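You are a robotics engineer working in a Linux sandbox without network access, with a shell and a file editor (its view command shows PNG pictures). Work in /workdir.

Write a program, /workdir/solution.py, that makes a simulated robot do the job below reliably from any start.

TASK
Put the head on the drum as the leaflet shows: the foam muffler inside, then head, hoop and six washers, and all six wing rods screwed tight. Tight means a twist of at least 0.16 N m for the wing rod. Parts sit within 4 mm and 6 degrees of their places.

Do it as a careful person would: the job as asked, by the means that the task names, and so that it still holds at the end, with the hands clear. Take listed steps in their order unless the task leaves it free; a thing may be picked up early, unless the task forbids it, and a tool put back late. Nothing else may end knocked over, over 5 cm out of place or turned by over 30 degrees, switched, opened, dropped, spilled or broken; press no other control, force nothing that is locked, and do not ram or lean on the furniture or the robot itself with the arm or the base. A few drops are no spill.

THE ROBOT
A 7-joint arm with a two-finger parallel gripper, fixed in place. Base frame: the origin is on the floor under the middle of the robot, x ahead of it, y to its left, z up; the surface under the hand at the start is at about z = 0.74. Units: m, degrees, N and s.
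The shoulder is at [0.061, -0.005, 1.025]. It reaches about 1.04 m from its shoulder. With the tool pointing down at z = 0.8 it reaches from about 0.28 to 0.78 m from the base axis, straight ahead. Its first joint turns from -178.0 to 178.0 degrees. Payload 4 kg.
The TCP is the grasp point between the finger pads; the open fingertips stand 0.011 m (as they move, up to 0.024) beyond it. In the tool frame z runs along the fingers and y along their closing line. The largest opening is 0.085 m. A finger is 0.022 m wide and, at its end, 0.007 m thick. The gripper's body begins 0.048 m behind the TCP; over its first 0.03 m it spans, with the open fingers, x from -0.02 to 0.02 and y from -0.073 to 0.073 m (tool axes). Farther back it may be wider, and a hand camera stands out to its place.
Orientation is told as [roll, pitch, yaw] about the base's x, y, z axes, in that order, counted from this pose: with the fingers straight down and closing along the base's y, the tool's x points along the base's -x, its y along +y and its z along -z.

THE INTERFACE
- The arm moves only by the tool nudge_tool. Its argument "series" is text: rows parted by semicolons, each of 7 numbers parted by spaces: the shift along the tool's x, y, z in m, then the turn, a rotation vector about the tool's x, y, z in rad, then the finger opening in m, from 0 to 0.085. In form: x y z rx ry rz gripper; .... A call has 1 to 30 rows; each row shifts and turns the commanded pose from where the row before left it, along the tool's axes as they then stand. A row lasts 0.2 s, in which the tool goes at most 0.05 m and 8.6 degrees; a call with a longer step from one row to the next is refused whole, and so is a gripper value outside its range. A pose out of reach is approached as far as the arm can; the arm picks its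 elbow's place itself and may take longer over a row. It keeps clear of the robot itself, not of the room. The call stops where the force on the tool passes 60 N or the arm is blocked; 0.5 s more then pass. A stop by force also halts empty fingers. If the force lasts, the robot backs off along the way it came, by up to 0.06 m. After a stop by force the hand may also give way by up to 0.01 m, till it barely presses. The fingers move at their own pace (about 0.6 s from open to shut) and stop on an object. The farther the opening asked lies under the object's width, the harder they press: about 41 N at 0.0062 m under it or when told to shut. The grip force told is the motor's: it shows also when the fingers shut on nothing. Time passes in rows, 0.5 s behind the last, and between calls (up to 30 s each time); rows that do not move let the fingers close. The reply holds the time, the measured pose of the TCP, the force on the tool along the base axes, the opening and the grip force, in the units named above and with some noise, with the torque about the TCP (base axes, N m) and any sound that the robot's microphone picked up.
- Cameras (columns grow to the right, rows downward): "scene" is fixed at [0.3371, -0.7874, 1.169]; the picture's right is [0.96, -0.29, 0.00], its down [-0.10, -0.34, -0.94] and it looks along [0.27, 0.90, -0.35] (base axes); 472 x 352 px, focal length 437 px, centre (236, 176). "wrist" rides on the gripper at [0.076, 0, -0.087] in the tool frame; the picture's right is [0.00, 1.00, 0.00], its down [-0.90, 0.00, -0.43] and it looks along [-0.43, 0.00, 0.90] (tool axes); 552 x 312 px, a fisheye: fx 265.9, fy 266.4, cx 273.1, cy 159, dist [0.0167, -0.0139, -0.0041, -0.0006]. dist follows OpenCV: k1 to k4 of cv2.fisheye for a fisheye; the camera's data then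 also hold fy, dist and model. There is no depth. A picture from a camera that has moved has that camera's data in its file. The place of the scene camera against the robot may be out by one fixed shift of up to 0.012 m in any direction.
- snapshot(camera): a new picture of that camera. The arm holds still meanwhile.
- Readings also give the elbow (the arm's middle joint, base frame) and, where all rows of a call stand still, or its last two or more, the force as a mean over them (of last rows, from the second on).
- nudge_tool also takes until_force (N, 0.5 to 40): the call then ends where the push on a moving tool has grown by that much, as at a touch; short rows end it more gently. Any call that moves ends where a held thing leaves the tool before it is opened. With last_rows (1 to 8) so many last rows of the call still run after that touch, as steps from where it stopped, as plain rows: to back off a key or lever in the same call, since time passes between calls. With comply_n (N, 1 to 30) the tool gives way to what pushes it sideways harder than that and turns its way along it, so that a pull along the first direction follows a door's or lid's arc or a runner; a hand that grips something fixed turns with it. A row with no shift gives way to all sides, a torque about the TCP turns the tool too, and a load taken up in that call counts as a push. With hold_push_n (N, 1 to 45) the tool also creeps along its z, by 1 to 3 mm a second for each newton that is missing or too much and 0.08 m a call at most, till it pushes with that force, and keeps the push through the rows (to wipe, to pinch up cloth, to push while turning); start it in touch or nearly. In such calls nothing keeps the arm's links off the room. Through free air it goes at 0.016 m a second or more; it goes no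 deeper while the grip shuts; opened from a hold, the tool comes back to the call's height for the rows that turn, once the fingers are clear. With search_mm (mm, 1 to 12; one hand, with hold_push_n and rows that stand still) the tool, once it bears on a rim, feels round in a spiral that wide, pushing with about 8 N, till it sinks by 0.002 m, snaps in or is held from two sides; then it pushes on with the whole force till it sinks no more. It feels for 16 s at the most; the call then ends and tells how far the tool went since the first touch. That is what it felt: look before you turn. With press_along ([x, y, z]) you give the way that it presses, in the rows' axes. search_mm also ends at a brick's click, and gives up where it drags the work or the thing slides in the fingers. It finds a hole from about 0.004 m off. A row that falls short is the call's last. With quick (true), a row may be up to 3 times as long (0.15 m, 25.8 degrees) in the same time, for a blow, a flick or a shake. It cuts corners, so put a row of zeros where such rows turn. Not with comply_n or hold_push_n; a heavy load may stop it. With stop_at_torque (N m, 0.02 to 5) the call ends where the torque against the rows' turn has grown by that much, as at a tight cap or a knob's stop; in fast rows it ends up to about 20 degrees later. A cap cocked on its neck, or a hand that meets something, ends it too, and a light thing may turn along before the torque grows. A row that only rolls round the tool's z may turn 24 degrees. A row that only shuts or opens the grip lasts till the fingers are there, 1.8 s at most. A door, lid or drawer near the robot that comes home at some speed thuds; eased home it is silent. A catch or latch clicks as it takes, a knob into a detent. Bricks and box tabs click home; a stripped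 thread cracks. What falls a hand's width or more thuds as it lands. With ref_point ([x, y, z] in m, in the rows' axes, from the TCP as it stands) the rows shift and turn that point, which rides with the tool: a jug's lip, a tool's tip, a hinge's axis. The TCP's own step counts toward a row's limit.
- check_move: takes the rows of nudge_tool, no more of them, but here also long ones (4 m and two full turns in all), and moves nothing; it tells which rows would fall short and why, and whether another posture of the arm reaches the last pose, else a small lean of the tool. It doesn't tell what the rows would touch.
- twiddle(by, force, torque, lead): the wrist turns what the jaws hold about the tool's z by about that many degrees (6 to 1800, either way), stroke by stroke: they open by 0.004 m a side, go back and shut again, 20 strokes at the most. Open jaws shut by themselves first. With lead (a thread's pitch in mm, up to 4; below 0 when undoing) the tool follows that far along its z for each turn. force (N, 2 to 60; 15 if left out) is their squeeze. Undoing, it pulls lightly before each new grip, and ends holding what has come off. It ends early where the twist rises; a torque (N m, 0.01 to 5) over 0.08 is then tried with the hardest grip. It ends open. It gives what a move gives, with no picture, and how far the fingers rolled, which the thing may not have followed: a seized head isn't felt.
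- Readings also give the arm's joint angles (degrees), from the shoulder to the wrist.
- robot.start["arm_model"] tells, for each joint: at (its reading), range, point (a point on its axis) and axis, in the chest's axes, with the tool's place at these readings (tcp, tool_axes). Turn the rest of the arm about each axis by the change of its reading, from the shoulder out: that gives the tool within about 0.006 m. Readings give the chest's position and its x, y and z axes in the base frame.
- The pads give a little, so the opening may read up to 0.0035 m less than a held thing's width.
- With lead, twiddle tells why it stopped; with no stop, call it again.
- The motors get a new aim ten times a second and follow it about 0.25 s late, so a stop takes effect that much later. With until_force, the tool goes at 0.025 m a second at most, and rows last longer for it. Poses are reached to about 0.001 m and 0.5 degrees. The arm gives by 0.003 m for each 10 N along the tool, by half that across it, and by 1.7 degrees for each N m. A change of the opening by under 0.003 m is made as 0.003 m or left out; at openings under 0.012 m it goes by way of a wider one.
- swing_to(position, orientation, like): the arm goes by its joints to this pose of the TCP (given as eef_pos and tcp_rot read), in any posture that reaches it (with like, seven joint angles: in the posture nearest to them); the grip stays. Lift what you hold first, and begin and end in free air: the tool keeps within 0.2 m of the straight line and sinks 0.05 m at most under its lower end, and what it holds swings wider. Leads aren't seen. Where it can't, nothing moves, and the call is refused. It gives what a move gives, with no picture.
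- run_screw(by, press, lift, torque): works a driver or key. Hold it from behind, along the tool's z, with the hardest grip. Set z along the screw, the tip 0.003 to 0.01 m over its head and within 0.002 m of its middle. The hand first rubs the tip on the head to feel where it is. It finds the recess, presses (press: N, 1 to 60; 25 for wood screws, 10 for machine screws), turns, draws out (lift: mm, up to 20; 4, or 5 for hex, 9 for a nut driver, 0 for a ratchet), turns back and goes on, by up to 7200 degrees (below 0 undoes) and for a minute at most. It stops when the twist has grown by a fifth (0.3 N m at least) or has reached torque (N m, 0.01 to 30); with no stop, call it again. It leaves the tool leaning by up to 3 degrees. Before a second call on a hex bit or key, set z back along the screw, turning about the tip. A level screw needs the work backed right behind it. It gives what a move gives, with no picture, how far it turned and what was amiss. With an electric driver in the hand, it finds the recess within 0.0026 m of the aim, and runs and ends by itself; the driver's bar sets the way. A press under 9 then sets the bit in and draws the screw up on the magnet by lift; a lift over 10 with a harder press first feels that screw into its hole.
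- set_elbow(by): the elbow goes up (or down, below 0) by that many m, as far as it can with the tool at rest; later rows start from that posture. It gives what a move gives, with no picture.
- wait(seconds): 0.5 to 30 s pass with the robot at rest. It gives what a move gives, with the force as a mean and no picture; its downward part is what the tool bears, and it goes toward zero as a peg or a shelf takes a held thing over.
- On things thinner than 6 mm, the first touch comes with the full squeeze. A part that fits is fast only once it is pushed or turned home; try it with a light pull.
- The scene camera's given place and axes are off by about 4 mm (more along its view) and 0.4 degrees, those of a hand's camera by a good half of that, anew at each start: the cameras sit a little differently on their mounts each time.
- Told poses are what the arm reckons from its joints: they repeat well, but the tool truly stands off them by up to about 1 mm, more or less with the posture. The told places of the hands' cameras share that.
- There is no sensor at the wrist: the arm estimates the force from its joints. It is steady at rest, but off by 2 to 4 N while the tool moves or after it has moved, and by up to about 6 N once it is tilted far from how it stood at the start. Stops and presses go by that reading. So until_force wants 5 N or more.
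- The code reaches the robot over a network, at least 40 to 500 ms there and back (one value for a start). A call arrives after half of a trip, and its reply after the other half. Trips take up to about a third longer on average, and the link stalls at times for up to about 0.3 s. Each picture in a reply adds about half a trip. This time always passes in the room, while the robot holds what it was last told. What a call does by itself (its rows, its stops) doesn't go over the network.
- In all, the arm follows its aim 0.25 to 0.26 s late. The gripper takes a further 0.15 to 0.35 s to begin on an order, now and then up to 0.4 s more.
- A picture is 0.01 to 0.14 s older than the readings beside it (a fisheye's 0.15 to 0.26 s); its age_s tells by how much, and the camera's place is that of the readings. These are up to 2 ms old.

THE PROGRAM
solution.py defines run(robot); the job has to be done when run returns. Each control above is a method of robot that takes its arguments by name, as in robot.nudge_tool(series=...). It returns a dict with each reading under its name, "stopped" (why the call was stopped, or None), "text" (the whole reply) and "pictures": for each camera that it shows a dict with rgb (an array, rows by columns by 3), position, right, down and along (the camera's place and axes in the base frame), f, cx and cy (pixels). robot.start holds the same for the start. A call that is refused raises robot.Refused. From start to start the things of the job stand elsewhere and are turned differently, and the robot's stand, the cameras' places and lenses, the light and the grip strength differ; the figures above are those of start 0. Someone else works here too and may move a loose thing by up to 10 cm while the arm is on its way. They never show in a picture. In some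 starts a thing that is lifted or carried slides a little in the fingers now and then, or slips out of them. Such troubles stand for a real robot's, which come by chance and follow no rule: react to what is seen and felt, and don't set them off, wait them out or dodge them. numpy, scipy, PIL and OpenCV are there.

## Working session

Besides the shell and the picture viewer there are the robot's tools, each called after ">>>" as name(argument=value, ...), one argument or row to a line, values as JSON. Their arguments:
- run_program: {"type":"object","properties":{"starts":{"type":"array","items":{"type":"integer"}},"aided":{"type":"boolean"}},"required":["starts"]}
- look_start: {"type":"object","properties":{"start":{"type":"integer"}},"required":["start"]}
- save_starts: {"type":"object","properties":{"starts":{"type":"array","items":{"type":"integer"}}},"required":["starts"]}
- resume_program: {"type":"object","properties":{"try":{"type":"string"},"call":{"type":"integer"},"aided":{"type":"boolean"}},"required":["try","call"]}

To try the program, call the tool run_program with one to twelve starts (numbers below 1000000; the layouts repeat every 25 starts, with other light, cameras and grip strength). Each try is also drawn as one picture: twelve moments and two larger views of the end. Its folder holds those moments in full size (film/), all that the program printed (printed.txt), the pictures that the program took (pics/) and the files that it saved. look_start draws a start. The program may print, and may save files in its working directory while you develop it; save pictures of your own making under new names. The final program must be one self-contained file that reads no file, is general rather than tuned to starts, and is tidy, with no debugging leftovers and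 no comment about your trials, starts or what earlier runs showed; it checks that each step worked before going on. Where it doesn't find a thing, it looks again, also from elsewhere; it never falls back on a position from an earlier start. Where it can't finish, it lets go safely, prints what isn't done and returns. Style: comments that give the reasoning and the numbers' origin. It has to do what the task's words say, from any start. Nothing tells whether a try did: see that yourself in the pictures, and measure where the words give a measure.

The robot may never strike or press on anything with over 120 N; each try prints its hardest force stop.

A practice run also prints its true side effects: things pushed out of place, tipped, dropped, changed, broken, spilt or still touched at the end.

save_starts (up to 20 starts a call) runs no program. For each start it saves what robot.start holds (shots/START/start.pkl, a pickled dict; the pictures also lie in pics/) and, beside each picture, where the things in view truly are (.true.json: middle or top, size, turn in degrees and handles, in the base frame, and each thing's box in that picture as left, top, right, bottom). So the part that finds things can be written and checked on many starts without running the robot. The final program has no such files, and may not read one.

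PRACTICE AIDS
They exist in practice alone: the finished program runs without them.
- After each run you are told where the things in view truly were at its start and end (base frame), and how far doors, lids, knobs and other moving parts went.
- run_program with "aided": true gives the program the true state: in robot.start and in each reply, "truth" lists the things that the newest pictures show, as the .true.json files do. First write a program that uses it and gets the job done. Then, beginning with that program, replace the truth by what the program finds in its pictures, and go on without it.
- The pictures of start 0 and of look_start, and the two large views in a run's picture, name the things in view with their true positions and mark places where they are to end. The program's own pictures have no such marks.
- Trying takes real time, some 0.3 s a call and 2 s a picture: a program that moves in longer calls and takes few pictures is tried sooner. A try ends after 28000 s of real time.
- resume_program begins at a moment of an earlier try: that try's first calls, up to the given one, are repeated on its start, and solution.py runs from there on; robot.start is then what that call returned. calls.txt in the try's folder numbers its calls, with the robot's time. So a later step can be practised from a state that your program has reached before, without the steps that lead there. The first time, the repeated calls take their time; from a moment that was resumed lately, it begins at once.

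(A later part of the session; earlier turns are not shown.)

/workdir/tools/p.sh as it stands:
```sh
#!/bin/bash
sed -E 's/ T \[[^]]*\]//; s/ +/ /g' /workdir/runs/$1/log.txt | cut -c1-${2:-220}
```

```bash
cd /workdir && cat src/j_bench.py src/h_things.py
```

```text
# ---------------------------------------------------------------------------- looking about

class Bench:
    """What is known of the things on the table, and the ways to look at them."""

    def __init__(self, robot):
        self.robot, self.arm = robot, Arm(robot)
        self.mount = np.zeros(6)
        self.gain = colour_gain(robot.start["pictures"]["wrist"]["rgb"])
        self.board = self.shell = self.head = self.hoop = self.muffler = None
        self.rods, self.cloths = [], []
        self.washers, self.screwed = {}, {}     # on the drum, by the number of the lug

    def parts(self):
        """The drum's parts as solids, but for the rods."""
        solids = []
        if self.shell is not None:
            p, R = self.shell
            solids += [post(p, Board.TOP, 0.829, 0.1015, 0.0945),
                       post(p, Board.TOP, SHELL_FLOOR + 0.003, 0.1)]
            solids += [Box(p + R @ (lug * 0.94) - UP * 0.02, R @ turn(UP, 60 * k), [0.016, 0.008, 0.02])
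                       for k, lug in enumerate(six())]
        if self.head is not None:
            p, R = self.head
            solids += [Cylinder(p - 0.013 * R[:, 2], p, 0.107)]
        if self.hoop is not None:
            p, R = self.hoop
            solids += [Cylinder(p - 0.014 * R[:, 2], p + 0.016 * R[:, 2], 0.106, 0.103)]
            solids += [Cylinder(p + R @ (ear - 0.003 * UP), p + R @ ear, 0.012) for ear in six()]
        if self.muffler is not None:
            p, R = self.muffler
            solids += [Cylinder(p - 0.0305 * R[:, 2], p + 0.0305 * R[:, 2], 0.0275)]
        return solids + [post(p, EAR_TOP, EAR_TOP + 0.009, 0.008) for p in self.washers.values()]

    def chrome(self):
        """The hoop, the lugs and the glossy shell, as convex parts."""
        (p, R), (centre, axes) = self.hoop, self.shell
        wall = [np.vstack([barrel(r, -0.015, 0.017, 36)[[k, (k + 1) % 36, k + 36, (k + 1) % 36 + 36]]
                           for r in (0.101, 0.11)]) for k in range(36)]
        return [p + part @ R.T for part in wall + [ear + ring(0.014, n=8) for ear in six()]] \
            + [centre + part @ axes.T for part in [lug + barrel(0.009, -0.04, 0, 8) for lug in six()]
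               + [barrel(0.103, Board.TOP - LUG_TOP, 0.017)]]

    def fixed(self):
        """All that the hand must not touch."""
        standing = [rod for rod in self.rods if rod.hole is not None] + list(self.screwed.values())
        return self.board.solids + [self.board.leaflet] + self.parts() + [s for rod in standing for s in rod.solids]

    def loose(self):
        """What takes no harm from a light touch."""
        return self.cloths + [solid for rod in self.rods if rod.hole is None for solid in rod.solids]

    def solids(self):
        return self.fixed() + self.loose() if self.board else []

    def lugs(self):
        return self.shell[0] + six() @ self.shell[1].T

    def ears(self):
        return self.hoop[0] + six() @ self.hoop[1].T

    def free_places(self, room):
        """Places on the table before the board with that much room about them, each with a cost."""
        places = self.board.grid((-0.27, -0.3), (-0.22, 0.4), 0.04, [TABLE])
        gap = np.min([solid.distance(places + UP * 0.02) for solid in self.solids()], 0)
        return [(300 * max(0.1 - g, 0), p) for g, p in zip(gap, places) if g > room and 0.4 < np.hypot(*p[:2]) < 0.62]

    def go(self, p, R):
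        self.arm.travel(p, R, self.solids())

    def picture(self, screened=False):
        """A picture from where the hand is. `screened` takes the shell and the head to hide what is behind."""
        arm = self.arm
        arm.rest()          # the picture is up to 0.26 s older than the readings
        screens = list(self.board.solids) if self.board else []
        if screened:
            screens += [post(self.shell[0], Board.TOP, 0.829, 0.1015),
                        Cylinder(self.head[0] - 0.013 * self.head[1][:, 2], self.head[0], 0.107)]
        reply = self.robot.snapshot(camera="wrist")
        KEEP(self, reply)
        return View(reply["pictures"]["wrist"], self.mount, self.gain, (arm.p, arm.R, arm.opening), screens)

    def vantage(self, eye, target, yaws):
        """A pose of the tool that has its camera at the eye and the target clear of the fingers in the
        picture, or None. The camera is best on the far side of the tool, for the last joint's sake."""
        arm, solids, hand = self.arm, self.solids(), hand_shape(0.085)
        options = [tool(bearing(eye) + 180 + yaw, -lean) for yaw in yaws for lean in (12, 2, 24, -10, 36, -22, 48)]
        if len(yaws) > 1 and abs(arm.q[6]) < 70 and arm.aim_R[2, 2] < -0.85:
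            options.insert(0, arm.aim_R)
        found = []
        for R in options:
            x, y, z = R.T @ unit(target - eye)
            p = eye - R @ CAMERA
            if 5 < np.degrees(np.arctan2(-x, z)) < 29 and abs(y) < 0.45 and clearance(p, R, hand, solids) > 0.016:
                found += [(arm.kin.awkward(q), len(found), p, R) for q in arm.postures(p, R)[:1]]
                if found and (found[-1][0] < 20 or len(found) == 4):
                    break
        return min(found)[2:] if found else None

    def looks(self, target, offsets, most=9, screened=False, yaws=(0, 25, -25, 50, -50, 80, -80, 115, -115)):
        """Pictures of the target from these offsets in the board's axes, or from higher up or nearer to the
        robot if need be; but no two from nearly the same place."""
        views = []
        for offset in offsets:
            eye = target + self.board.axes @ offset
            eyes = [eye + UP * up - unit(at(eye, 0)) * back for up, back in
                    ((0, 0), (0.02, 0), (0, 0.03), (0.04, 0), (0.02, 0.06), (0.07, 0.03), (0.04, 0.12), (0.1, 0.2))]
            poses = (self.vantage(eye, target, yaws) for eye in eyes
                     if all(angle(eye - target, view.origin - target) > 14 for view in views))
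            pose = next(filter(None, poses), None)
            if pose is not None:
                self.arm.grip = 0.085
                self.go(*pose)
                views.append(self.picture(screened))
            if len(views) == most:
                break
        if not views:
            raise Mishap("there is no place to look from")
        return views

    def look_down(self, target, yaws):
        """A picture of a small thing with the tool upright and the camera all but straight over it. Thus an
        error in its height hardly shifts it, and the camera's own error is the same wherever it is used."""
        options = []
        for yaw in yaws:
            R = tool(yaw)
            p = target + UP * 0.175 + R @ ([0.015, 0, 0] - CAMERA)
            postures = self.arm.postures(p, R)
            if postures and clearance(p, R, hand_shape(round(self.arm.grip, 3)), self.solids()) > 0.008:
                options.append((self.arm.strain(postures[0]) + 0.2 * abs(postures[0][6]), yaw, p, R))
        if not options:
            return self.looks(target, [(0, 0, 0.18)])[0]
        self.go(*min(options, key=lambda option: option[0])[2:])
        return self.picture()

    def look_at_lug(self, k, height, other_way=False):
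        """A picture from over lug k, always with the tool turned the same way, unless the other is asked for."""
        lug = at(self.lugs()[k], height)
        outward = bearing(lug - self.shell[0])
        yaws = sorted((outward, outward + 180), key=lambda yaw: abs(wrap(yaw - bearing(lug) - 180)))
        return self.look_down(lug, [yaws[other_way]])

    @staticmethod
    def sight(view, shape, pose, k):
        """Where lug or ear k of a part at about this pose shows, and the share of its outline that does."""
        axes = pose[1] @ turn(UP, 60 * k)
        p, _, share = fit([view], shape, pose[0], axes, [0.003, 0.003, 0, 0, 0, 0], (6, 4, 2, 2))
        return p + 0.121 * axes[:, 0], share

    def measure_lugs(self):
        """Betters the shell's pose by close looks at two opposite lugs, while the hoop doesn't yet hide them."""
        (near, clear), (far, sharp) = [self.sight(self.look_at_lug(k, LUG_TOP), LUG, self.shell, k) for k in (3, 0)]
        LUGLOG(self, near, far, clear, sharp)
        if min(clear, sharp) > 0.5 and abs(np.linalg.norm(far - near) - 0.242) < 0.003:
            self.shell = (near + far) / 2, turn(UP, bearing(far - near))

    def find_the_board(self):
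        """The board from the first picture or, failing that, from pictures all round."""
        arm = self.arm
        views = [View(self.robot.start["pictures"]["wrist"], self.mount, self.gain, (arm.p, arm.R, arm.opening))]
        board, share = find_board(views)
        for azimuth in (0, 45, -45, 85, -85):
            if share > 0.28:
                break
            self.go(0.5 * heading(azimuth) + UP * 1.08, tool(azimuth + 180, -15))
            views.append(self.picture())
            board, share = find_board(views)
        if share <= 0.28:
            raise Failed("the work board is not in sight")
        self.set_board(board)

    def set_board(self, board):
        """Until they are looked at, the big parts are taken to be where the board has room for them."""
        self.board = board
        self.shell = board.place(0.035, 0, LUG_TOP), board.axes
        self.hoop = board.place(0.025, -0.295, EAR_ON_BOARD), board.axes
        self.head = board.place(0.022, 0.295, FILM_ON_PEDESTAL), board.axes

    def calibrate(self):
        views = []
        for shift in (0.0, 0.03, -0.03):
            row = self.board.place(Board.ROW, -0.29 + shift, Board.STRIP_TOP)
            for yaw, offset in ((-85, (0, -0.03, 0.2)), (0, (0, 0, 0.18)), (85, (0, 0.03, 0.2))):
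                views += self.looks(row, [offset], yaws=[yaw])
            result = calibrate(views, self.board)
            if result is not None:
                self.mount = result[0]
                self.set_board(result[1])
                return
        raise Failed("the washers are not in sight")

    def tour(self, wide):
        """Pictures of the table before the board and of the board about the rack or, with `wide`, of all."""
        front = (-0.52, -0.38, -0.23, -0.08, 0.07, 0.21, 0.34, 0.47) if wide else (-0.22, -0.09, 0.05, 0.2, 0.33, 0.46)
        stops = [(-0.25, b) for b in front] + [(-0.085, b) for b in reversed(front) if wide or b > -0.1]
        stops += [(0.08, b) for b in front if wide]
        views = []
        for a, b in stops:
            with suppress(Mishap):      # the far corners may be out of reach
                views += self.looks(self.board.place(a + 0.02, b, 0.76), [(-0.02, 0, 0.25)], screened=True)
        return views

    def survey(self, wide=False):
        """Looks for the cloths and the rods; gives the pictures."""
        views = self.tour(wide)
        self.cloths = find_cloths(views, self.board)
        self.board = aligned(views, self.board)
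        corners = ((-0.38, -0.62), (0.165, 0.6)) if wide else ((-0.35, -0.25), (0.03, 0.55))
        self.rods = find_rods(views, self.board, *corners, self.parts() + self.cloths, self.chrome(), 250)
        SHOW(self, 'survey')
        return views

    def study(self, p, least):
        """Looks closely at the rods about a place, from the side that the rack doesn't hide, and gives the
        one nearest to it, if any has that score."""
        a, b, _ = self.board.local(p)
        side = 1 if a > Board.ROW else -1
        offsets = [(u * side, v, 0.155) for u, v in ((0.012, -0.055), (0.055, 0), (0.012, 0.055), (0, 0), (-0.05, 0))]
        views = self.looks(p, offsets, 3, screened=True)
        found = find_rods(views, self.board, (a - 0.075, b - 0.075), (a + 0.075, b + 0.075),
                          self.parts() + self.cloths, self.chrome(), least)
        self.rods = found + [rod for rod in self.rods if (rod.hole is not None or np.linalg.norm(rod.p - p) > 0.035)
                             and all(np.linalg.norm(rod.p - new.p) > 0.018 for new in found)]
        SHOW(self, 'study', found)
        return min([rod for rod in found if rod.hole is None and np.linalg.norm(rod.p - p) < 0.05],
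                   key=lambda rod: np.linalg.norm(rod.p - p), default=None)

    def over(self, p):
        return self.looks(p, [(-0.02, -0.06, 0.25), (-0.02, 0.06, 0.25), (-0.1, 0, 0.25)], 2)

    def locate(self, shape, guess):
        """Looks for the shell, the head or the hoop about the guess, then all over the board. Its pose is
        told so that the lugs keep their numbers, and the ears get those of their lugs."""
        places = [guess] + [self.board.place(a, b, guess[2]) for a in (0.02, -0.17) for b in (0.3, 0.15, 0, -0.15, -0.3)]
        for place in sorted(places, key=lambda place: np.linalg.norm(place - guess)):
            views = self.over(place)
            pose = find_round(views, shape, place)
            if pose is not None and np.linalg.norm((pose[0] - place)[:2]) > 0.03:
                views = self.over(pose[0])
                pose = find_round(views, shape, pose[0])
            if pose is not None:
                ROUND(self, shape, pose, views)
                sixths = round(wrap(bearing(self.shell[1][:, 0]) - bearing(pose[1][:, 0])) / 60)
                return pose[0], pose[1] @ turn(UP, 60 * sixths)
        raise Failed("a part of the drum is not in sight")

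    def locate_shell(self):
        self.shell = self.locate(SHELL, self.shell[0])

    def locate_drum(self):
        """Looks for the hoop on the drum anew. All that is in it has moved with it, and so has the shell if
        the move is more than the hoop's play."""
        old, was = self.hoop
        p, R = self.hoop = self.locate(DRUM, old)
        spin = turn(UP, bearing(R[:, 0]) - bearing(was[:, 0]))

        def moved(point):
            return at(p, old[2]) + spin @ (point - old)

        self.washers = {k: moved(washer) for k, washer in self.washers.items()}
        self.screwed = {k: Rod(moved(rod.p), spin @ rod.R) for k, rod in self.screwed.items()}
        if len(self.screwed) > 1 or np.linalg.norm((self.ears() - self.lugs())[:, :2], axis=1).max() > 0.008:
            self.shell = at(p, LUG_TOP), spin @ self.shell[1]
            self.head = at(p, FILM_TOP), np.eye(3)

    def locate_muffler(self, guess):
        """Looks closely for the muffler about the guess, or else all over the table first."""
        for _ in range(4):
            if guess is None:
                pose = find_muffler(self.tour(wide=True), self.board, (-0.38, -0.6), (0.2, 0.6))
            else:
                a, b, _ = self.board.local(guess)
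                views = self.looks(guess, [(0, -0.07, 0.2), (-0.07, 0, 0.2), (0, 0.07, 0.2)])
                pose = find_muffler(views, self.board, (a - 0.15, b - 0.2), (a + 0.15, b + 0.2))
                if pose is not None and np.linalg.norm(pose[0] - guess) < 0.04:
                    self.muffler = pose
                    MUFF(self, pose)
                    return
            guess = pose and pose[0]
        raise Failed("the muffler is not in sight")


# ---------------------------------------------------------------------------- finding the other things

def six(radius=0.121):
    """The places of the lugs or the ears about the drum's axis."""
    return np.array([radius * heading(60 * k) for k in range(6)])


def marks(*rings):
    return np.vstack([np.column_stack([points, np.full(len(points), weight / len(points))])
                      for points, weight in rings])


def spots(inner, outer):
    """Marks for six round steel parts: paint at the inner radius and none at the outer, away from the drum."""
    on = np.vstack([ring(inner, centre=c, n=4) for c in six()])
    off = np.vstack([ring(outer, centre=c, n=6) for c in six()])
    return marks((on, 1), (off[np.hypot(off[:, 0], off[:, 1]) > 0.12], -1))


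# The frames of the shell, the hoop and the head are at the lugs' tops, the ears' tops and the film.
LUG_TOP, EAR_TOP, FILM_TOP, SHELL_FLOOR = 0.812, 0.828, 0.830, 0.766        # with all parts in place
EAR_ON_BOARD, FILM_ON_PEDESTAL = 0.768, 0.800
WALL = (0.09, 0.116)        # between these radii the lugs and ears merge into their walls
SHELL = Shape([ring(r, centre=c) for c in six() for r in (0.008, 0.0045)], solid=False, hidden=WALL)
HOOP = Shape([ring(r, centre=c) for c in six() for r in (0.012, 0.0047)], solid=False, hidden=WALL)
EAR = Shape(HOOP.parts[:2], solid=False, hidden=WALL)
LUG = Shape(SHELL.parts[:2], solid=False, hidden=WALL)
HEAD = Shape([ring(0.032, n=48), barrel(0.107, -0.013, -0.004, 96)], solid=False)       # its dot and its ring
DRUM = Shape(HOOP.parts[::2] + [ring(0.032, FILM_TOP - EAR_TOP, n=48)], solid=False, hidden=WALL)
HOLE = Shape([ring(0.0028)], "dark")
WASHER = Shape([barrel(0.008, -0.0045, 0.0045)], "red")      # its body; a stem goes 3 mm further down
WASHER_TOP = Shape(WASHER.parts + [ring(0.008, 0.0045), ring(0.0046, 0.0045)], solid=False)
WING = Shape(Rod.SHAPE.parts[:1], "dusky")
MUFFLER = Shape([barrel(0.0275, -0.0305, 0.0305, 48)], "foam")
STANDING_MUFFLER = Shape(MUFFLER.parts + [ring(0.0275, 0.0305, n=48)], "foam", solid=False)
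PATTERNS = {SHELL: ("steel", spots(0.0055, 0.012), range(0, 60, 2)),
            HOOP: ("steel", spots(0.0085, 0.016), range(0, 60, 2)),
            DRUM: ("steel", spots(0.01, 0.02), range(0, 60, 2)),
            HEAD: ("dark", marks((ring(0.027), 1), (ring(0.012), 0.5), (ring(0.038), -1.5)), [0])}
FLAT = [0.003, 0.003, 0, 0, 0, 2]       # play for a thing that lies level at a known height
FREE = [0.005, 0.005, 0.008, 6, 6, 2]


def find_round(views, shape, guess):
    """The pose of the shell, the hoop or the head, or None: it is sought near the guess, then as far off as
    someone may have moved it, then at any height. It counts as level at the guess's height, which is more
    exact, unless a free pose fits the pictures clearly better."""
    paint, pattern, yaws = PATTERNS[shape]
    for reach, lifts in ((0.012, [0]), (0.12, [0]), (0.09, np.arange(0.752, 0.86, 0.012) - guess[2])):
        p, R = seek(views, paint, pattern, guess, reach, yaws, lifts)
        level = fit(views, shape, at(p, guess[2]), R, FLAT, (4, 3, 2, 2))
        free = fit(views, shape, p, R, FREE, (14, 10, 7, 5, 3, 2, 2))
        LOG('   round %.2f %.2f' % (level[2], free[2]), free[0].round(4), 'tilt %.1f' % angle(free[1][:, 2], UP))
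        p, R, share = level if level[2] > free[2] - 0.13 else free
        if share > 0.58:
            return p, R
    return None


def red_spots(view):
    """The pixels at the middles of red blobs, with their areas."""
    red = ndimage.binary_fill_holes((view.red > 0.12) & (view.warm > 0.25) & (view.free > 0))
    _, _, stats, centres = cv2.connectedComponentsWithStats(red.astype(np.uint8))
    return zip(centres[1:], stats[1:, cv2.CC_STAT_AREA])


def level_washers(view, z):
    """The washers that stand level with their middles at this height, wholly in the picture."""
    found = []
    for pixel, area in red_spots(view):
        p = view.on_level(pixel, z)
        radius = 0.008 * view.focal[0] / np.linalg.norm(p - view.origin)
        if 0.7 < area / (np.pi * radius ** 2) < 1.9:
            p, _, share = fit([view], WASHER, p, np.eye(3), FLAT, (3, 2, 2))
            if share > 0.6 and view.sample(view.free, view.project(p + ring(0.01))).min() > 0.5:
                found.append(p)
    return found


def washer_near(view, place):
    """The washer about this place in a picture from above, if there is one, and whether it stands level."""
    red = [view.on_level(pixel, place[2]) for pixel, area in red_spots(view) if area > 60]
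    p = min(red, key=lambda p: np.linalg.norm(p - place), default=None)
    if p is None or np.linalg.norm(p - place) > 0.02:
        return None, False
    _, R, share = fit([view], WASHER_TOP, p, np.eye(3), [0.002, 0.002, 0, 20, 20, 0], (3, 3, 2, 2, 2))
    LOG('      washer tilt %.1f share %.2f' % (angle(R[:, 2], UP), share))
    return fit([view], WASHER, p, np.eye(3), FLAT, (3, 2, 2))[0], angle(R[:, 2], UP) < 12 and share > 0.68


def wing_near(view, place):
    """The upright rod whose wing is about this place in a picture from above, or None."""
    def points(lengths, widths):
        return np.array([(sx * x, sy * y, -Rod.TOP) for x in lengths for y in widths for sx in (-1, 1) for sy in (-1, 1)])

    def paint(p, R, points):
        return view.sample(view.dusky, view.project(p - points @ R.T))

    def merit(p, R, share):     # the ends are a small part of the outline, but tell where the rod's axis is
        return share + 0.5 * np.mean(paint(p, R, points([0.0145], [0.001])) - paint(p, R, points([0.018], [0.001])))

    on, off = points(np.linspace(0.002, 0.014, 4), [0.0015]), points(np.linspace(0.002, 0.014, 4), [0.0065])
    options = []
    for first in range(0, 180, 45):     # in the shade the chrome is dusky too, so each way round gets its fit
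        p, R = seek([view], "dusky", marks((on, 1), (off, -1)), place, 0.009, range(first, first + 45, 5), [0])
        options += [fit([view], WING, p + R[:, 0] * along, frame(-UP, R[:, 1]), [0.002, 0.002, 0, 0, 0, 6], (4, 3, 2, 2))
                    for along in (-0.005, -0.0025, 0, 0.0025, 0.005)]
    p, R, share = max(options, key=lambda option: merit(*option))
    LOG('      wing share %.2f merit %.2f inside %.2f' % (share, merit(p, R, share), np.percentile(paint(p, R, on), 15)))
    return Rod(p, R) if merit(p, R, share) > 0.8 and np.percentile(paint(p, R, on), 15) > 0.25 else None


def calibrate(views, board):
    """The camera's seat error and the board's place that best explain where the row of washers shows in
    pictures taken with the hand turned different ways. None if too few washers show."""
    z, seen = Board.STRIP_TOP + 0.0045, []
    for view in views:
        for p in level_washers(view, z):
            k = np.argmin([np.linalg.norm(p - seat) for seat in board.washer_seats])
            if np.linalg.norm(p - board.washer_seats[k]) < 0.022:
                seen.append((view, k, view.project(p)))
    if len(seen) < 8:
        return None
    # How far the camera may sit off (as stated), and the board as its outline gave it.
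    play = np.array([0.002, 0.002, 0.003, 0.004, 0.004, 0.004, 0.1, 0.1, 10])

    def misses(x):
        for view in views:
            view.seat(x[:6] * play[:6])
        seats = board.moved(*(x[6:] * play[6:])).washer_seats
        return np.concatenate([(view.project(at(seats[k], z)) - pixel) / 0.3 for view, k, pixel in seen] + [x])

    x = least_squares(misses, np.zeros(9), loss="soft_l1").x
    LOG('cal', len(seen), np.abs(misses(x)[:-9]).mean() * .3, x * play)
    return x[:6] * play[:6], board.moved(*(x[6:] * play[6:]))


def aligned(views, board):
    """The board turned about its washers and shifted so that the rack's holes are where they show."""
    pairs = [(seat, seat, 0.1) for seat in board.washer_seats]
    pairs += [(hole, seen_hole(view, hole), 1) for view in views for hole in board.rack_holes]
    pairs = [pair for pair in pairs if pair[1] is not None]

    def misses(x):
        other = board.moved(*x)
        return np.concatenate([(other.place(*board.local(old)) - new)[:2] * weight / 0.0005
                               for old, new, weight in pairs])

    LOG('aligned', len(pairs) - 6)
    return board.moved(*least_squares(misses, np.zeros(3), loss="cauchy", x_scale=[1e-3, 1e-3, 0.1]).x)


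def find_muffler(views, board, corner, far_corner):
    """The muffler's pose, standing or lying in this part of the board's frame, or None."""
    points = board.grid(corner, far_corner, 0.008, [0.768, 0.784, 0.797, 0.83])
    scores = votes(views, [cv2.GaussianBlur(view.foam, (0, 0), 14) for view in views], points)
    for spot in peaks(points, scores, 0.3, 0.04)[:3]:
        near = sorted(views, key=lambda view: np.linalg.norm(view.origin - spot))[:3]
        options = [fit(near, MUFFLER, spot, R, [0.01] * 3 + [12] * 3, (14, 9, 5, 3, 2, 2))
                   for R in [np.eye(3)] + [frame(heading(yaw), UP) for yaw in range(0, 180, 30)]]
        p, R, share = max(options, key=lambda option: option[2])
        LOG('   muffler', np.round([o[2] for o in options], 2), p.round(4), round(angle(R[:, 2], UP)))
        if share > 0.36:        # in its black ring, half of its outline hardly shows
            if abs(R[2, 2]) > 0.85:
                upright = frame(R[:, 2] * np.sign(R[2, 2]), R[:, 1])
                p, R, share = fit(near, STANDING_MUFFLER, p, upright, [0.003] * 3 + [5] * 3, (3, 2, 2, 2))
            return p, R
    return None


def find_cloths(views, board):
    """The cloths beyond either end of the board, as heaps."""
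    heaps = []
    for near, far in ((0.42, 0.7), (-0.7, -0.42)):
        points = board.grid((-0.36, near), (0.2, far), 0.012, np.arange(0.746, 0.81, 0.012))
        points = points[votes(views, [view.cloth for view in views], points) > 0.55]
        if len(points):
            heaps.append(Heap(points, 0.008))
    return heaps
```

```bash
cd /workdir && for s in 126 127 140; do echo "#### $s"; tools/p.sh 026_start$s 170 | grep -E "=====|MISHAP|hoop miss|PLAN|spoilt|SWING|NOWAY|REFUSED|located hoop|Fail"; done
```

```text
#### 126
===== head t 28.6 cpu 2
PLAN head az 60 dip 23 to 43
===== draw t 93.5 cpu 6
===== hoop t 131.4 cpu 7
 located hoop shot 17 [ 0.0251 -0.2945 0.768 ] true-model [-0.9 -0.3 0. ] tilt 0/0.0 yaw 0.1 | free 0.89 [ 0.2 -0.1 1. ] tilt 0.5
hoop miss 300.7
PLAN hoop 0.007 False
 located hoop shot 20 [-0.0337 -0.0009 0.828 ] true-model [-0.4 -0. 0. ] tilt 0/0.0 yaw 0.5 | free 0.78 [ 0.5 -0.3 1. ] tilt 0.4
hoop miss 0.4
===== spoil t 177.1 cpu 9
spoilt by [ 0.0001 -0.0116 -0. ] 0.21278924460462179
===== hoop again t 191.7 cpu 9
 located hoop shot 22 [-0.0328 -0.0121 0.8365] true-model [-0.3 -0.7 -0.5] tilt 6/6.0 yaw -0.1 | free 0.77 [ 0.1 -0.1 0.1] tilt 6.1
hoop miss 13.0
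PLAN hoop 0.007 True
 located hoop shot 25 [-0.0334 0.001 0.828 ] true-model [0.3 0.1 0. ] tilt 0/0.0 yaw -0.4 | free 0.82 [ 0.4 -0.3 0.9] tilt 0.3
hoop miss 1.8
===== spoil t 231.2 cpu 10
spoilt by [0. 0. 0.] -6.405126971046593
===== hoop again t 247.8 cpu 10
 located hoop shot 27 [-0.034 0.0014 0.828 ] true-model [-0.1 -0.3 0. ] tilt 0/0.0 yaw 0.5 | free 0.80 [ 0.2 -0.3 1.3] tilt 0.1
hoop miss 14.6
PLAN hoop 0.003 True
 located hoop shot 29 [-0.0334 -0. 0.828 ] true-model [-0.6 0.1 0. ] tilt 0/0.0 yaw -0.2 | free 0.78 [ 0.4 -0.1 0.9] tilt 0.3
hoop miss 1.1
===== DONE t 280.2 cpu 12
#### 127
===== head t 27.7 cpu 2
PLAN head az 60 dip 23 to 43
===== draw t 92.1 cpu 6
===== hoop t 129.8 cpu 7
 located hoop shot 17 [ 0.0252 -0.2959 0.768 ] true-model [ 0.1 -0.2 0. ] tilt 0/0.0 yaw -0.4 | free 0.83 [0.1 0. 1.4] tilt 0.2
hoop miss 300.5
PLAN hoop 0.007 False
 located hoop shot 20 [-0.0338 -0.0052 0.828 ] true-model [ 1. -0.5 0. ] tilt 0/0.0 yaw -0.7 | free 0.79 [ 0.2 -0.1 0.9] tilt 0.2
hoop miss 2.0
===== spoil t 172.9 cpu 9
spoilt by [-0.0002 0.0064 -0. ] -4.290981583512305
===== hoop again t 188.3 cpu 9
 located hoop shot 22 [-0.034 0.001 0.835] true-model [ 0.3 -0.8 -1. ] tilt 5/5.0 yaw -0.6 | free 0.87 [-0. 0.1 -0. ] tilt 5.1
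hoop miss 15.4
PLAN hoop 0.007 True
 located hoop shot 25 [-0.0341 -0.0043 0.8309] true-model [ 0.3 -0.4 -0.9] tilt 1/1.1 yaw -0.4 | free 0.82 [0. 0. 0.] tilt 1.1
hoop miss 1.7
===== spoil t 240.1 cpu 24
spoilt by [0. 0. 0.] 5.656063330697046
===== hoop again t 256.3 cpu 24
 located hoop shot 27 [-0.0345 -0.0056 0.8309] true-model [ 0.7 -0.1 -2.9] tilt 0/0.0 yaw -0.7 | free 0.79 [-0. 0. -1.7] tilt 0.2
hoop miss 13.4
PLAN hoop 0.003 True
 located hoop shot 29 [-0.0335 -0.0048 0.828 ] true-model [ 0.7 -0.8 0. ] tilt 0/0.0 yaw 0.0 | free 0.78 [ 0.1 -0. 0.9] tilt 0.1
hoop miss 1.0
===== DONE t 287.0 cpu 25
#### 140
===== head t 27.6 cpu 2
PLAN head az 60 dip 23 to 43
===== draw t 95.1 cpu 6
===== hoop t 137.8 cpu 7
 located hoop shot 17 [ 0.0247 -0.2958 0.768 ] true-model [-0.5 -0.2 0. ] tilt 0/0.0 yaw -0.3 | free 0.87 [ 0.2 -0. 0.7] tilt 0.2
hoop miss 304.8
PLAN hoop 0.007 False
 located hoop shot 20 [-0.0508 -0.0117 0.8295] true-model [-0.4 0.1 -1.5] tilt 0/0.4 yaw 0.1 | free 0.77 [-0. 0. 0.] tilt 0.4
hoop miss 0.8
===== spoil t 185.9 cpu 8
spoilt by [ 0.0085 0.0062 -0. ] 3.469380623372743
===== hoop again t 204.5 cpu 9
 located hoop shot 22 [-0.0458 -0.0084 0.8342] true-model [-0.5 -0.3 -1.1] tilt 7/7.1 yaw 0.1 | free 0.71 [0.1 0.1 0.1] tilt 7.2
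hoop miss 13.2
PLAN hoop 0.007 True
 located hoop shot 25 [-0.0503 -0.0119 0.8405] true-model [-1. -0.7 -1.5] tilt 2/2.0 yaw -0.5 | free 0.76 [0. 0. 0.] tilt 2.1
hoop miss 0.9
PLAN hoop 0.007 True
 located hoop shot 28 [-0.0478 -0.0092 0.8329] true-model [-0.5 -0.5 -0.9] tilt 6/6.0 yaw 0.2 | free 0.73 [0.1 0.1 0. ] tilt 6.1
hoop miss 4.8
PLAN hoop 0.007 True
 located hoop shot 31 [-0.0484 -0.0093 0.833 ] true-model [-0.9 -0.4 -1. ] tilt 6/6.0 yaw 0.0 | free 0.77 [0.1 0.1 0. ] tilt 6.1
hoop miss 4.5
PLAN hoop 0.007 True
 located hoop shot 34 [-0.0502 -0.0112 0.8312] true-model [-1. -1.4 -1.2] tilt 1/1.4 yaw -0.3 | free 0.77 [-0. -0. 0.] tilt 1.4
hoop miss 2.0
PLAN hoop 0.003 True
 located hoop shot 36 [-0.0513 -0.0109 0.828 ] true-model [ 0.1 -0.7 0. ] tilt 0/0.0 yaw -0.3 | free 0.79 [ 0.6 -0. 1.4] tilt 0.5
hoop miss 2.4
===== spoil t 398.5 cpu 28
spoilt by [0. 0. 0.] -2.80067835972858
===== hoop again t 415.6 cpu 28
 located hoop shot 38 [-0.0528 -0.0105 0.828 ] true-model [-0.4 -0.1 0. ] tilt 0/0.0 yaw -0.3 | free 0.76 [0.6 0.4 1.4] tilt 0.5
hoop miss 5.8
===== DONE t 425.0 cpu 29
```

```bash
cd /workdir && cat src/k_hand.py src/l_rack.py src/n_fasten.py
```

```text
# ---------------------------------------------------------------------------- taking and putting down

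class Hand:
    """Takes things, lets go of them, and gets clear after a mishap."""

    def __init__(self, bench):
        self.bench, self.arm = bench, bench.arm
        self.hold = self.lost_at = None

    def grip(self, hold):
        """Comes in along the hold's way and shuts the fingers; a mishap if they don't find the thing."""
        arm, bench = self.arm, self.bench
        arm.grip = hold.opening
        bench.go(hold.p + hold.way * 0.05, hold.R)
        arm.move(hold.p + hold.way * 0.012, step=0.015, until_force=12)
        if not arm.stopped:
            arm.refine()
            # Heights are known to a millimetre or two, so a hold that reaches to the floor feels for it.
            floor = clearance(hold.p, hold.R, hand_shape(hold.width)[TIP_CORNERS], bench.board.solids)
            feel = floor < 0.002 and hold.way[2] > 0.5
            last = [(hold.p + UP * 0.003, hold.R), (hold.p - UP * (floor + 0.004), hold.R)] if feel else [(hold.p, hold.R)]
            arm.follow(last, step=0.002 if feel else 0.004, until_force=6 if feel else 9)
            ST(arm, 'down floor %.4f off %s' % (floor, (arm.p - hold.p).round(4)))
            if feel and arm.stopped:
                arm.shift(UP * (floor + tip_reach(hold.width) - tip_reach(hold.opening)))
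        if np.linalg.norm(arm.p - hold.p) < 0.007:
            arm.set_grip(hold.squeeze)
            ST(arm, 'shut')
            if self.has(hold):
                self.hold, arm.load = hold, hold.load()
                return
        self.let_go(hold.opening, hold.way)
        raise Mishap("the fingers missed a thing")

    def has(self, hold):
        arm = self.arm
        if hold.squeeze > 0.02:     # foam yields to the opening asked, and shows only by its force
            return arm.reply["grasp_force"] > 1.5
        return arm.opening > 0.0015 and abs(arm.opening - hold.width) < hold.slack

    def take(self, hold, lift=0.07):
        """Grips a thing and lifts it."""
        arm = self.arm
        self.grip(hold)
        out = hold.p + (hold.way if hold.way[2] > 0.5 else UP) * 0.05
        arm.follow([(out, hold.R), (out + UP * (lift - 0.05), hold.R)], step=0.012)
        ST(arm, 'lifted')
        arm.report_trouble()
        self.check()

    def check(self):
        if not self.has(self.hold):
            raise Mishap("a thing slipped from the fingers")

    def open(self, opening):
        self.arm.set_grip(opening)
        self.hold, self.arm.load = None, np.zeros((0, 4))

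    def let_go(self, opening, way=UP):
        self.open(opening)
        self.arm.shift(way * 0.05, step=0.012)

    def lay_down(self, pose, opening=None):
        """Brings the held thing down to a pose, or as far as it goes, and lets go."""
        p, R = self.hold.tool_pose(*pose)
        self.bench.go(p + UP * 0.03, R)
        self.check()
        self.arm.move(p, step=0.005, until_force=6)
        self.let_go(opening or self.hold.opening)

    def feel_in(self, p, R, offsets, over, within):
        """Lowers the held thing toward a hole, from so far over the tool's place p and at each of the offsets
        in turn, till it gets within so much of that place. True if it does."""
        arm = self.arm
        for offset in offsets:
            arm.move(p + offset + UP * over, R, step=0.004)
            arm.report_trouble()
            arm.refine()
            arm.move(p + offset, step=min(0.003, over / 4), until_force=6)
            ST(arm, 'probe %s short %.4f' % ((offset * 1000).round(1), arm.p[2] - p[2]))
            self.check()
            if arm.p[2] < p[2] + within:
                return True
            arm.move(at(arm.aim_p, p[2] + over))
        return False

    def get_clear(self):
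        """Puts back what is still in the fingers, and lifts the hand."""
        arm, hold = self.arm, self.hold
        arm.rest()
        arm.rebase()
        if hold is not None and self.has(hold):
            try:
                self.bench.go(hold.p + UP * 0.06, hold.R)
                arm.move(hold.p - UP * 0.002, step=0.005, until_force=6)
            except Failed:
                arm.move(at(arm.p, TABLE), step=0.005, until_force=6)
            self.let_go(hold.opening, hold.way)
        self.open(max(arm.opening + 0.006, 0.03))
        arm.move(arm.raised(arm.p, arm.R, arm.q, 0.93)[0], step=0.02)

    def whereabouts(self, guess):
        """Where to look for the thing of the last try: at the guess, unless it was lost on the way."""
        return guess if self.lost_at is None else at(self.lost_at, 0.785)

    @contextmanager
    def mending(self):
        """Runs one try at a step, and gets clear if it ends in a mishap. If a thing was lost, it notes where."""
        self.lost_at = None
        try:
            yield
        except Mishap as mishap:
            LOG('MISHAP', mishap, 't', self.arm.reply['clock'])
            if self.hold is not None and not self.has(self.hold):
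                self.lost_at = self.hold.thing_pose(self.arm.p, self.arm.R)[0]
                DROPPED(self.bench)
            self.get_clear()


# ---------------------------------------------------------------------------- standing the rods in the rack

class Racking:
    """The rods lie about, but can be screwed in only when held from above. So each is taken with the tool
    leaning toward its tip, turned upright and stood in the rack. One that lies badly for that is first
    laid down elsewhere."""
    DEPTH = 0.016       # how far into its hole a rod is put before it is let slide home

    def __init__(self, hand):
        self.hand, self.bench, self.arm = hand, hand.bench, hand.arm

    def hole_poses(self, holes):
        """Poses of a rod put into these holes, each with a cost: far holes are a last resort, and rods
        that still lie by a hole would be harder to get at."""
        bench, poses = self.bench, []
        for k in holes:
            hole = bench.board.rack_holes[k]
            cost = 30 * (not self.arm.reaches(hole + UP * 0.09, tool(bearing(hole) + 180)))
            cost += sum(12 for rod in bench.rods if rod.hole is None and np.linalg.norm((rod.p - hole)[:2]) < 0.06)
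            poses += [(cost, hole + UP * (Rod.TIP - self.DEPTH), frame(-UP, heading(yaw)))
                      for yaw in range(0, 360, 15)]
        return poses

    def table_poses(self, rod):
        """Poses of the rod laid on free table with its tip pointing away from the robot."""
        poses, flat = [], at(rod.axis, 0) + 1e-6
        level = turn_onto(rod.axis, 0.8 * unit(flat) + 0.2 * rod.axis) @ rod.R
        for cost, p in self.bench.free_places(0.06):
            for yaw in (-60, -35, 35, 60):
                R = turn(UP, bearing(p) + yaw - bearing(level[:, 2])) @ level
                low = clearance(p, R, Rod.BALLS, [])
                poses.append((cost + 30 * np.linalg.norm(p - rod.p), p + UP * (0.003 - low), R))
        return poses

    def plan(self, rod, force):
        """A hold on the rod, the hole to put it in (None for the table) and its pose there; or None. Only
        with `force` may the fingers push other rods aside."""
        bench, arm = self.bench, self.arm
        rods, bench.rods = bench.rods, [other for other in bench.rods if other is not rod]
        fixed, loose = bench.fixed(), bench.loose()
        holes = [k for k in range(6) if all(other.hole != k for other in rods)]
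        ways = (((ENDS, FLATS), True, self.hole_poses(holes), 0.003),
                ((ENDS, FLATS, SHANK, LENGTH), False, self.table_poses(rod), -0.001))
        bench.rods = rods
        for faces, upright, poses, least_gap in ways:
            for hold in islice(small_holds(rod, faces, fixed, loose, arm, upright), 8):
                k = None if hold.crowded and not force else best_placing(hold, poses, fixed + loose, arm, least_gap)
                if k is not None:
                    return hold, holes[k // 24] if upright else None, poses[k][1:]
        return None

    def stand(self, k, pose):
        """Brings the held rod over hole k, looks at its tip and the hole, and puts it in. The camera can't
        tell how far off the tip is, so that way is felt out. False if the hole isn't found."""
        arm, bench, hold = self.arm, self.bench, self.hand.hold
        p, R = hold.tool_pose(*pose)
        bench.go(p + UP * (self.DEPTH + 0.008), R)
        view = bench.picture()
        rod = Rod(*hold.thing_pose(arm.p, arm.R))
        place, axes, share = fit([view], Rod.STEM_SHAPE, rod.p, rod.R, [0.0007] * 3 + [3] * 3, (8, 5, 3, 2, 2))
        tip = Rod(place, axes).tip if share > 0.4 else rod.tip
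        hole = bench.board.rack_holes[k]
        seen, _, clear = fit([view], HOLE, hole, np.eye(3), [0.001] * 3 + [0] * 3, (5, 3, 2))
        miss = at((seen if clear > 0.6 else hole) - tip, 0)
        LOG('   hover share %.2f tip moved %s hole %.2f moved %s miss %s' % (share, (tip - rod.tip).round(4), clear, (seen - hole).round(4), miss.round(4)))
        TRUE_ROD(bench, hold)
        ahead = unit(at(hole - view.origin, 0))
        offsets = [(x * ahead + y * np.cross(UP, ahead)) / 1000 for x, y in
                   ((0, 0), (-2, 0), (2, 0), (-4, 0), (4, 0), (1, 2), (1, -2), (-1, 2), (-1, -2), (-6, 0), (6, 0))]
        return self.hand.feel_in(at(arm.p + miss, p[2]), R, offsets, self.DEPTH + 0.004, self.DEPTH / 2)

    def move(self, rod, hold, k, pose):
        hand, bench = self.hand, self.bench
        PLAN(rod, hold, k, pose)
        bench.rods.remove(rod)
        try:
            hand.take(hold)
        except Mishap:
            bench.rods.append(rod)
            raise
        if k is not None and self.stand(k, pose):
            hand.let_go(hold.opening)
            bench.rods.append(Rod(pose[0] - UP * (Rod.TIP - Rod.COLLAR - self.DEPTH), pose[1], k))
            return
        if k is not None:
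            self.arm.shift(UP * 0.03)
            poses = self.table_poses(rod)
            k = best_placing(hold, poses, bench.solids(), self.arm, -0.001)
            if k is None:
                raise Mishap("there is no room to lay a rod down")
            pose = poses[k][1:]
        hand.lay_down(pose)
        bench.rods.append(Rod(*pose))

    def run(self, force):
        """Racks the loose rods that can be got at, those nearest to the rack first, while it is empty."""
        bench, passed = self.bench, []
        for _ in range(16):
            waiting = [rod for rod in bench.rods if rod.hole is None
                       and all(np.linalg.norm(rod.p - p) > 0.015 for p in passed)]
            if not waiting:
                return
            rod = min(waiting, key=lambda rod: bench.board.rack.distance(rod.p))
            with self.hand.mending():
                rod = bench.study(rod.p + 0.012 * rod.axis, 300 if force else 375)
                plan = rod and self.plan(rod, force)
                if plan:
                    self.move(rod, *plan)
                elif rod:
                    LOG('no plan', bench.board.local(rod.p))
                    passed.append(rod.p)
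            if self.hand.lost_at is not None:
                bench.rods.append(Rod(at(self.hand.lost_at, Board.TOP), np.eye(3)))      # to be looked for there

    def rack_all(self):
        """Goes on till pictures show a rod in the rack for each lug that has none."""
        bench = self.bench
        for _ in range(4):
            for force in (False, False, True):
                self.run(force)
            bench.survey()
            if len(bench.rods) + len(bench.screwed) < 6:
                bench.survey(wide=True)
            if sum(rod.hole is not None for rod in bench.rods) + len(bench.screwed) >= 6:
                return


# ---------------------------------------------------------------------------- the washers

class Washers:
    ON_STRIP, ON_EAR = Board.STRIP_TOP + 0.0045, EAR_TOP + 0.0045      # heights of a washer's middle

    def __init__(self, hand):
        self.hand, self.bench, self.arm = hand, hand.bench, hand.arm
        self.seats = list(range(6))         # of the strip, where a washer may still be

    def inspect(self, k):
        """Looks at ear k. Tells whether it is "bare" or has a washer that is "seated" or "askew", and where."""
        bench = self.bench
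        for attempt in range(3):
            ear = at(bench.ears()[k], self.ON_EAR)
            view = bench.look_at_lug(k, ear[2], other_way=attempt == 1)
            washer, level = washer_near(view, ear)
            if washer is None:
                place, share = bench.sight(view, EAR, bench.hoop, k)
                EARLOG(bench, k, place, share, None)
                if share > 0.5:
                    return "bare", at(place, self.ON_EAR)
            else:
                EARLOG(bench, k, washer, level, ear)
                if level and np.linalg.norm(washer - ear) < 0.005:
                    return "seated", washer
            if attempt == 1:
                bench.locate_drum()
        if washer is None:
            raise Failed("an ear of the hoop is not in sight")
        return "askew", washer

    def upright_hold(self, p, yaws):
        """The fingertips stop 2.5 mm over what the washer's body rests on."""
        tcp = p + UP * (tip_reach(0.016) - 0.002)
        holds = [(0, Hold(tcp, tool(yaw), 0.016, 0.03, UP, p, tool(yaw), np.array([[0, 0, 0, 0.011]]), 0.012, 0.0025))
                 for yaw in yaws]
        return (ranked(holds, self.bench.solids(), self.arm, 0.0) + [None])[0]

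    def take_next(self):
        bench = self.bench
        while self.seats:
            seat = at(bench.board.washer_seats[self.seats[0]], self.ON_STRIP)
            yaws = bearing(seat) + 180 + np.arange(-90, 91, 30)
            p, level = washer_near(bench.look_down(seat, yaws), seat)
            if p is not None:
                WASHLOG(p)
                hold = self.upright_hold(p, [bearing(-self.arm.aim_R[:, 0])]) or self.upright_hold(p, yaws)
                if hold is None:
                    raise Failed("a washer can't be got at")
                self.hand.take(hold, lift=0.05)
                self.seats.pop(0)
                return
            self.seats.pop(0)
        raise Failed("a washer is missing")

    def put_in(self, ear, R):
        """Feels the held washer's stem, 3 mm long, into the ear's hole, which leaves it under 1 mm of play."""
        arm, hand = self.arm, self.hand
        p, R = hand.hold.tool_pose(ear - 0.0005 * UP, R)
        self.bench.go(p + UP * 0.02, R)
        offsets = [np.zeros(3), *ring(0.0012, n=5), *ring(0.0024, n=8)]
        if not hand.feel_in(p, R, offsets, 0.007, 0.0022):
            arm.move(p, step=0.002, until_force=5)
        hand.let_go(0.026)

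    def seat(self, k):
        """Sees to it that a washer sits in ear k, and notes just where."""
        bench = self.bench
        for _ in range(8):
            with self.hand.mending():
                bench.washers.pop(k, None)
                state, p = self.inspect(k)
                if state == "seated":
                    bench.washers[k] = p
                    return
                if state == "askew":
                    raise Failed("askew")
                outward = bearing(p - bench.hoop[0])
                R = min((tool(outward), tool(outward + 180)), key=lambda R: turn_between(R, self.arm.aim_R))
                self.take_next()
                self.put_in(p, R)
        raise Failed("a washer doesn't sit in its ear")


# ---------------------------------------------------------------------------- screwing the rods in

class Screwing:
    THREAD = 0.809      # where a rod's tip meets the thread; six turns of 1 mm later it is tight
    TIGHT = 0.26        # N m: the 0.16 asked for, and several times the noise of the reading
    WIDE = 0.042        # the opening in which the fingers pass round a wing

    def __init__(self, hand, racking, washers):
        self.hand, self.racking, self.washers, self.bench, self.arm = hand, racking, washers, hand.bench, hand.arm
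        self.turns = {}         # that each rod has made, by the number of its lug
        self.caught = set()     # the lugs whose rods have withstood a pull

    def next_rod(self):
        """Looks at the racked rod nearest to the drum; if there is none, all rods are sought and racked anew."""
        bench = self.bench
        for attempt in range(3):
            for old in sorted([rod for rod in bench.rods if rod.hole is not None], key=lambda rod: rod.hole):
                wing = bearing(old.R[:, 0])
                view = bench.look_down(old.p, (wing, wing + 180))
                rod = racked_rod([view], [rod_evidence(view)], bench.board, old.hole)
                bench.rods.remove(old)
                if rod is not None:
                    SHOW(bench, 'next rod', [rod])
                    return rod
            if attempt < 2:
                self.racking.rack_all()
        raise Failed("a rod is missing")

    def insert(self, k):
        """Takes a rod from the rack and puts it through washer k into the lug."""
        bench, arm, hand = self.bench, self.arm, self.hand
        rod = self.next_rod()
        solids, seat = bench.solids(), bench.washers[k]
        place = at(seat, LUG_TOP + 0.004 + Rod.TIP)
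        poses = [(0, place, frame(-UP, heading(bearing(seat) + yaw))) for yaw in range(0, 360, 15)]
        for hold in islice(small_holds(rod, (FLATS, ENDS), bench.fixed(), bench.loose(), arm, True), 12):
            i = best_placing(hold, poses, solids, arm, 0.002)
            if i is not None:
                break
        else:
            raise Failed("a rod in the rack can't be got at")
        PLAN(rod, hold, k, poses[i][1:])
        try:
            hand.take(hold, lift=0.055)
        except Mishap:
            bench.rods.append(rod)
            raise
        p, R = hold.tool_pose(*poses[i][1:])
        bench.go(p + UP * 0.035, R)
        # A rod that gives in the fingers swings about their closing line, so its tip is felt for across that.
        across = unit(np.cross(R[:, 1], UP))
        if not hand.feel_in(p, R, np.outer([0, 0.004, -0.004, 0.008, -0.008], across), 0.028, 0.008):
            raise Mishap("a rod didn't go through its washer")
        if len(self.caught) < 2:        # the hoop is still loose, and comes along
            LOG('   drag', (at(bench.lugs()[k] - seat, 0) * 1000).round(1))
            arm.move(at(arm.aim_p + bench.lugs()[k] - seat, p[2]), step=0.001)
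            place = at(bench.lugs()[k], place[2])
        arm.shift(-UP * 0.014, step=0.002, until_force=6)
        ST(arm, 'rod down %s' % ((arm.p - p) * 1000).round(1))
        hand.check()
        hand.open(self.WIDE)
        bench.screwed[k], self.turns[k] = Rod(at(place, self.THREAD + Rod.TIP), poses[i][2]), 0.0

    def find_wing(self, k):
        """Looks at rod k again, for the drum shifts a little when a rod comes tight. False if it is gone."""
        bench = self.bench
        for attempt in range(3):
            if attempt == 2:
                bench.locate_drum()
            place = bench.screwed[k].p
            rod = wing_near(bench.look_at_lug(k, place[2], other_way=attempt == 1), place)
            WINGLOG(bench, k, rod)
            if rod is not None:
                bench.screwed[k] = rod
                return True
        if k not in self.caught:
            del bench.screwed[k]
        return k in self.caught

    def at_wing(self, k):
        """The TCP's place with the tool upright and the pads over all of the wing."""
        return self.bench.screwed[k].p + UP * (tip_reach(0.007) - 0.006)

    def take_wing(self, k):
        """Takes rod k by its wing's flats, with the tool upright and turned as far back as it can be in a
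        stroke; tells by how much it can then turn on."""
        bench, arm = self.bench, self.arm
        rod, p = bench.screwed[k], self.at_wing(k)
        middle = bearing(rod.p) + 180       # of the strokes; there the last joint is in the middle of its range
        back = wrap(bearing(rod.R[:, 0]) - middle - 10, 180) + 10
        if np.linalg.norm(arm.p - p) > 0.006 or angle(arm.R[:, 2], -UP) > 2:
            if np.linalg.norm(arm.p - p) < 0.03:
                arm.shift(UP * 0.035, step=0.012)
            arm.grip = self.WIDE
            bench.go(p + UP * 0.04, tool(middle))
            arm.move(p, step=0.008, until_force=9)
            arm.report_trouble()
        arm.roll(wrap(bearing(-arm.aim_R[:, 0]) - middle) - back)
        arm.refine(at_most=2)
        arm.move(p, tool(middle + back))
        if not 0.004 < arm.set_grip(0) < (0.016 if self.turns[k] > 5.8 else 0.01):     # a tight wing may stay aslant
            ST(arm, 'no wing')
            self.hand.let_go(self.WIDE)
            raise Mishap("the fingers missed a wing")
        return back + 90

    def twist(self):
        """The torque about the upright, as a mean at rest."""
        self.arm.rest(1.0)
        return self.arm.reply["ft_torque"][2]

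    def stroke(self, k):
        """Turns rod k by up to half a turn, and keeps hold of it. True if it met with resistance."""
        bench, arm = self.bench, self.arm
        left, resists = self.take_wing(k), False
        while left > 1 and not resists:
            # The thread ends hard. Lest the drum turn or the wing pry the fingers off, that is neared in slow steps.
            by, before = min(left, max((5.93 - self.turns[k]) * 360, 23)), arm.aim_R
            arm.roll(by, by / 360000, 15 if self.turns[k] + by / 360 < 5.94 else 6, stop_at_torque=0.35)
            self.turns[k] += (wrap(bearing(before[:, 0]) - bearing(arm.aim_R[:, 0]) - 100) + 100) / 360
            left, resists = left - by, arm.stopped or arm.opening > 0.0078
        bench.screwed[k] = Rod(at(bench.screwed[k].p, self.THREAD + Rod.TIP - min(self.turns[k], 6) / 1000),
                               frame(-UP, arm.aim_R[:, 1]))
        return resists

    def screw(self, k, turns):
        """Turns rod k till it has made that many turns in all, or is tight. True if it is."""
        arm = self.arm
        for _ in range(24):
            if self.turns[k] >= turns:
                break
            loaded = self.twist() if self.stroke(k) else None
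            ST(arm, 'turns %.2f off %s' % (self.turns[k], ((arm.p - self.at_wing(k)) * 1000).round(1))) if loaded is not None or turns - self.turns[k] < .1 else 0
            arm.set_grip(self.WIDE)
            # The reading has an offset, which shows once the fingers are open.
            if loaded is not None and TWIST(loaded, self.twist()) > self.TIGHT:
                return True
        return False

    def withstands_pull(self, k):
        """Pulls by 2.5 mm, which is 8 N if the thread holds: not quite enough to tip the drum."""
        arm = self.arm
        self.take_wing(k)
        arm.rest()
        height, force = arm.p[2], arm.force[2]
        arm.shift(UP * 0.0025, step=0.001)
        arm.rest()
        rise, pull = arm.p[2] - height, force - arm.force[2]
        LOG('      pull rise %.1f force %.1f' % (rise * 1000, pull))
        arm.shift(-UP * 0.0025, step=0.001)
        return rise < 0.0017 or pull > 3.5

    def start(self, k):
        """Sees to it that a rod is in lug k and that its thread has caught."""
        bench, arm = self.bench, self.arm
        for _ in range(6):
            with self.hand.mending():
                if k not in bench.screwed or not self.find_wing(k):
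                    self.washers.seat(k)
                    self.insert(k)
                self.screw(k, self.turns[k] + 1.8)
                if self.withstands_pull(k):
                    self.caught.add(k)
                    if len(self.caught) == 2:
                        bench.hoop = at(bench.shell[0], EAR_TOP), bench.shell[1]
                    self.hand.let_go(self.WIDE)
                    return
                arm.follow([(arm.aim_p, arm.aim_R)] * 3, hold_push_n=8, search_mm=5)
                ST(arm, 'searched ' + arm.reply['text'][-300:])
                bench.screwed[k], self.turns[k] = Rod(at(arm.p, self.THREAD + Rod.TIP), bench.screwed[k].R), 0.0
                self.hand.let_go(self.WIDE)
        raise Failed("a rod doesn't catch in its lug")

    def tighten(self, k):
        for _ in range(4):
            with self.hand.mending():
                if k not in self.caught or not self.find_wing(k):
                    self.start(k)
                tight = self.screw(k, max(self.turns[k], 6) + 2)
                self.hand.let_go(self.WIDE)
                if tight:
                    return
                self.caught.discard(k)
        raise Failed("a rod is not tight")
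```

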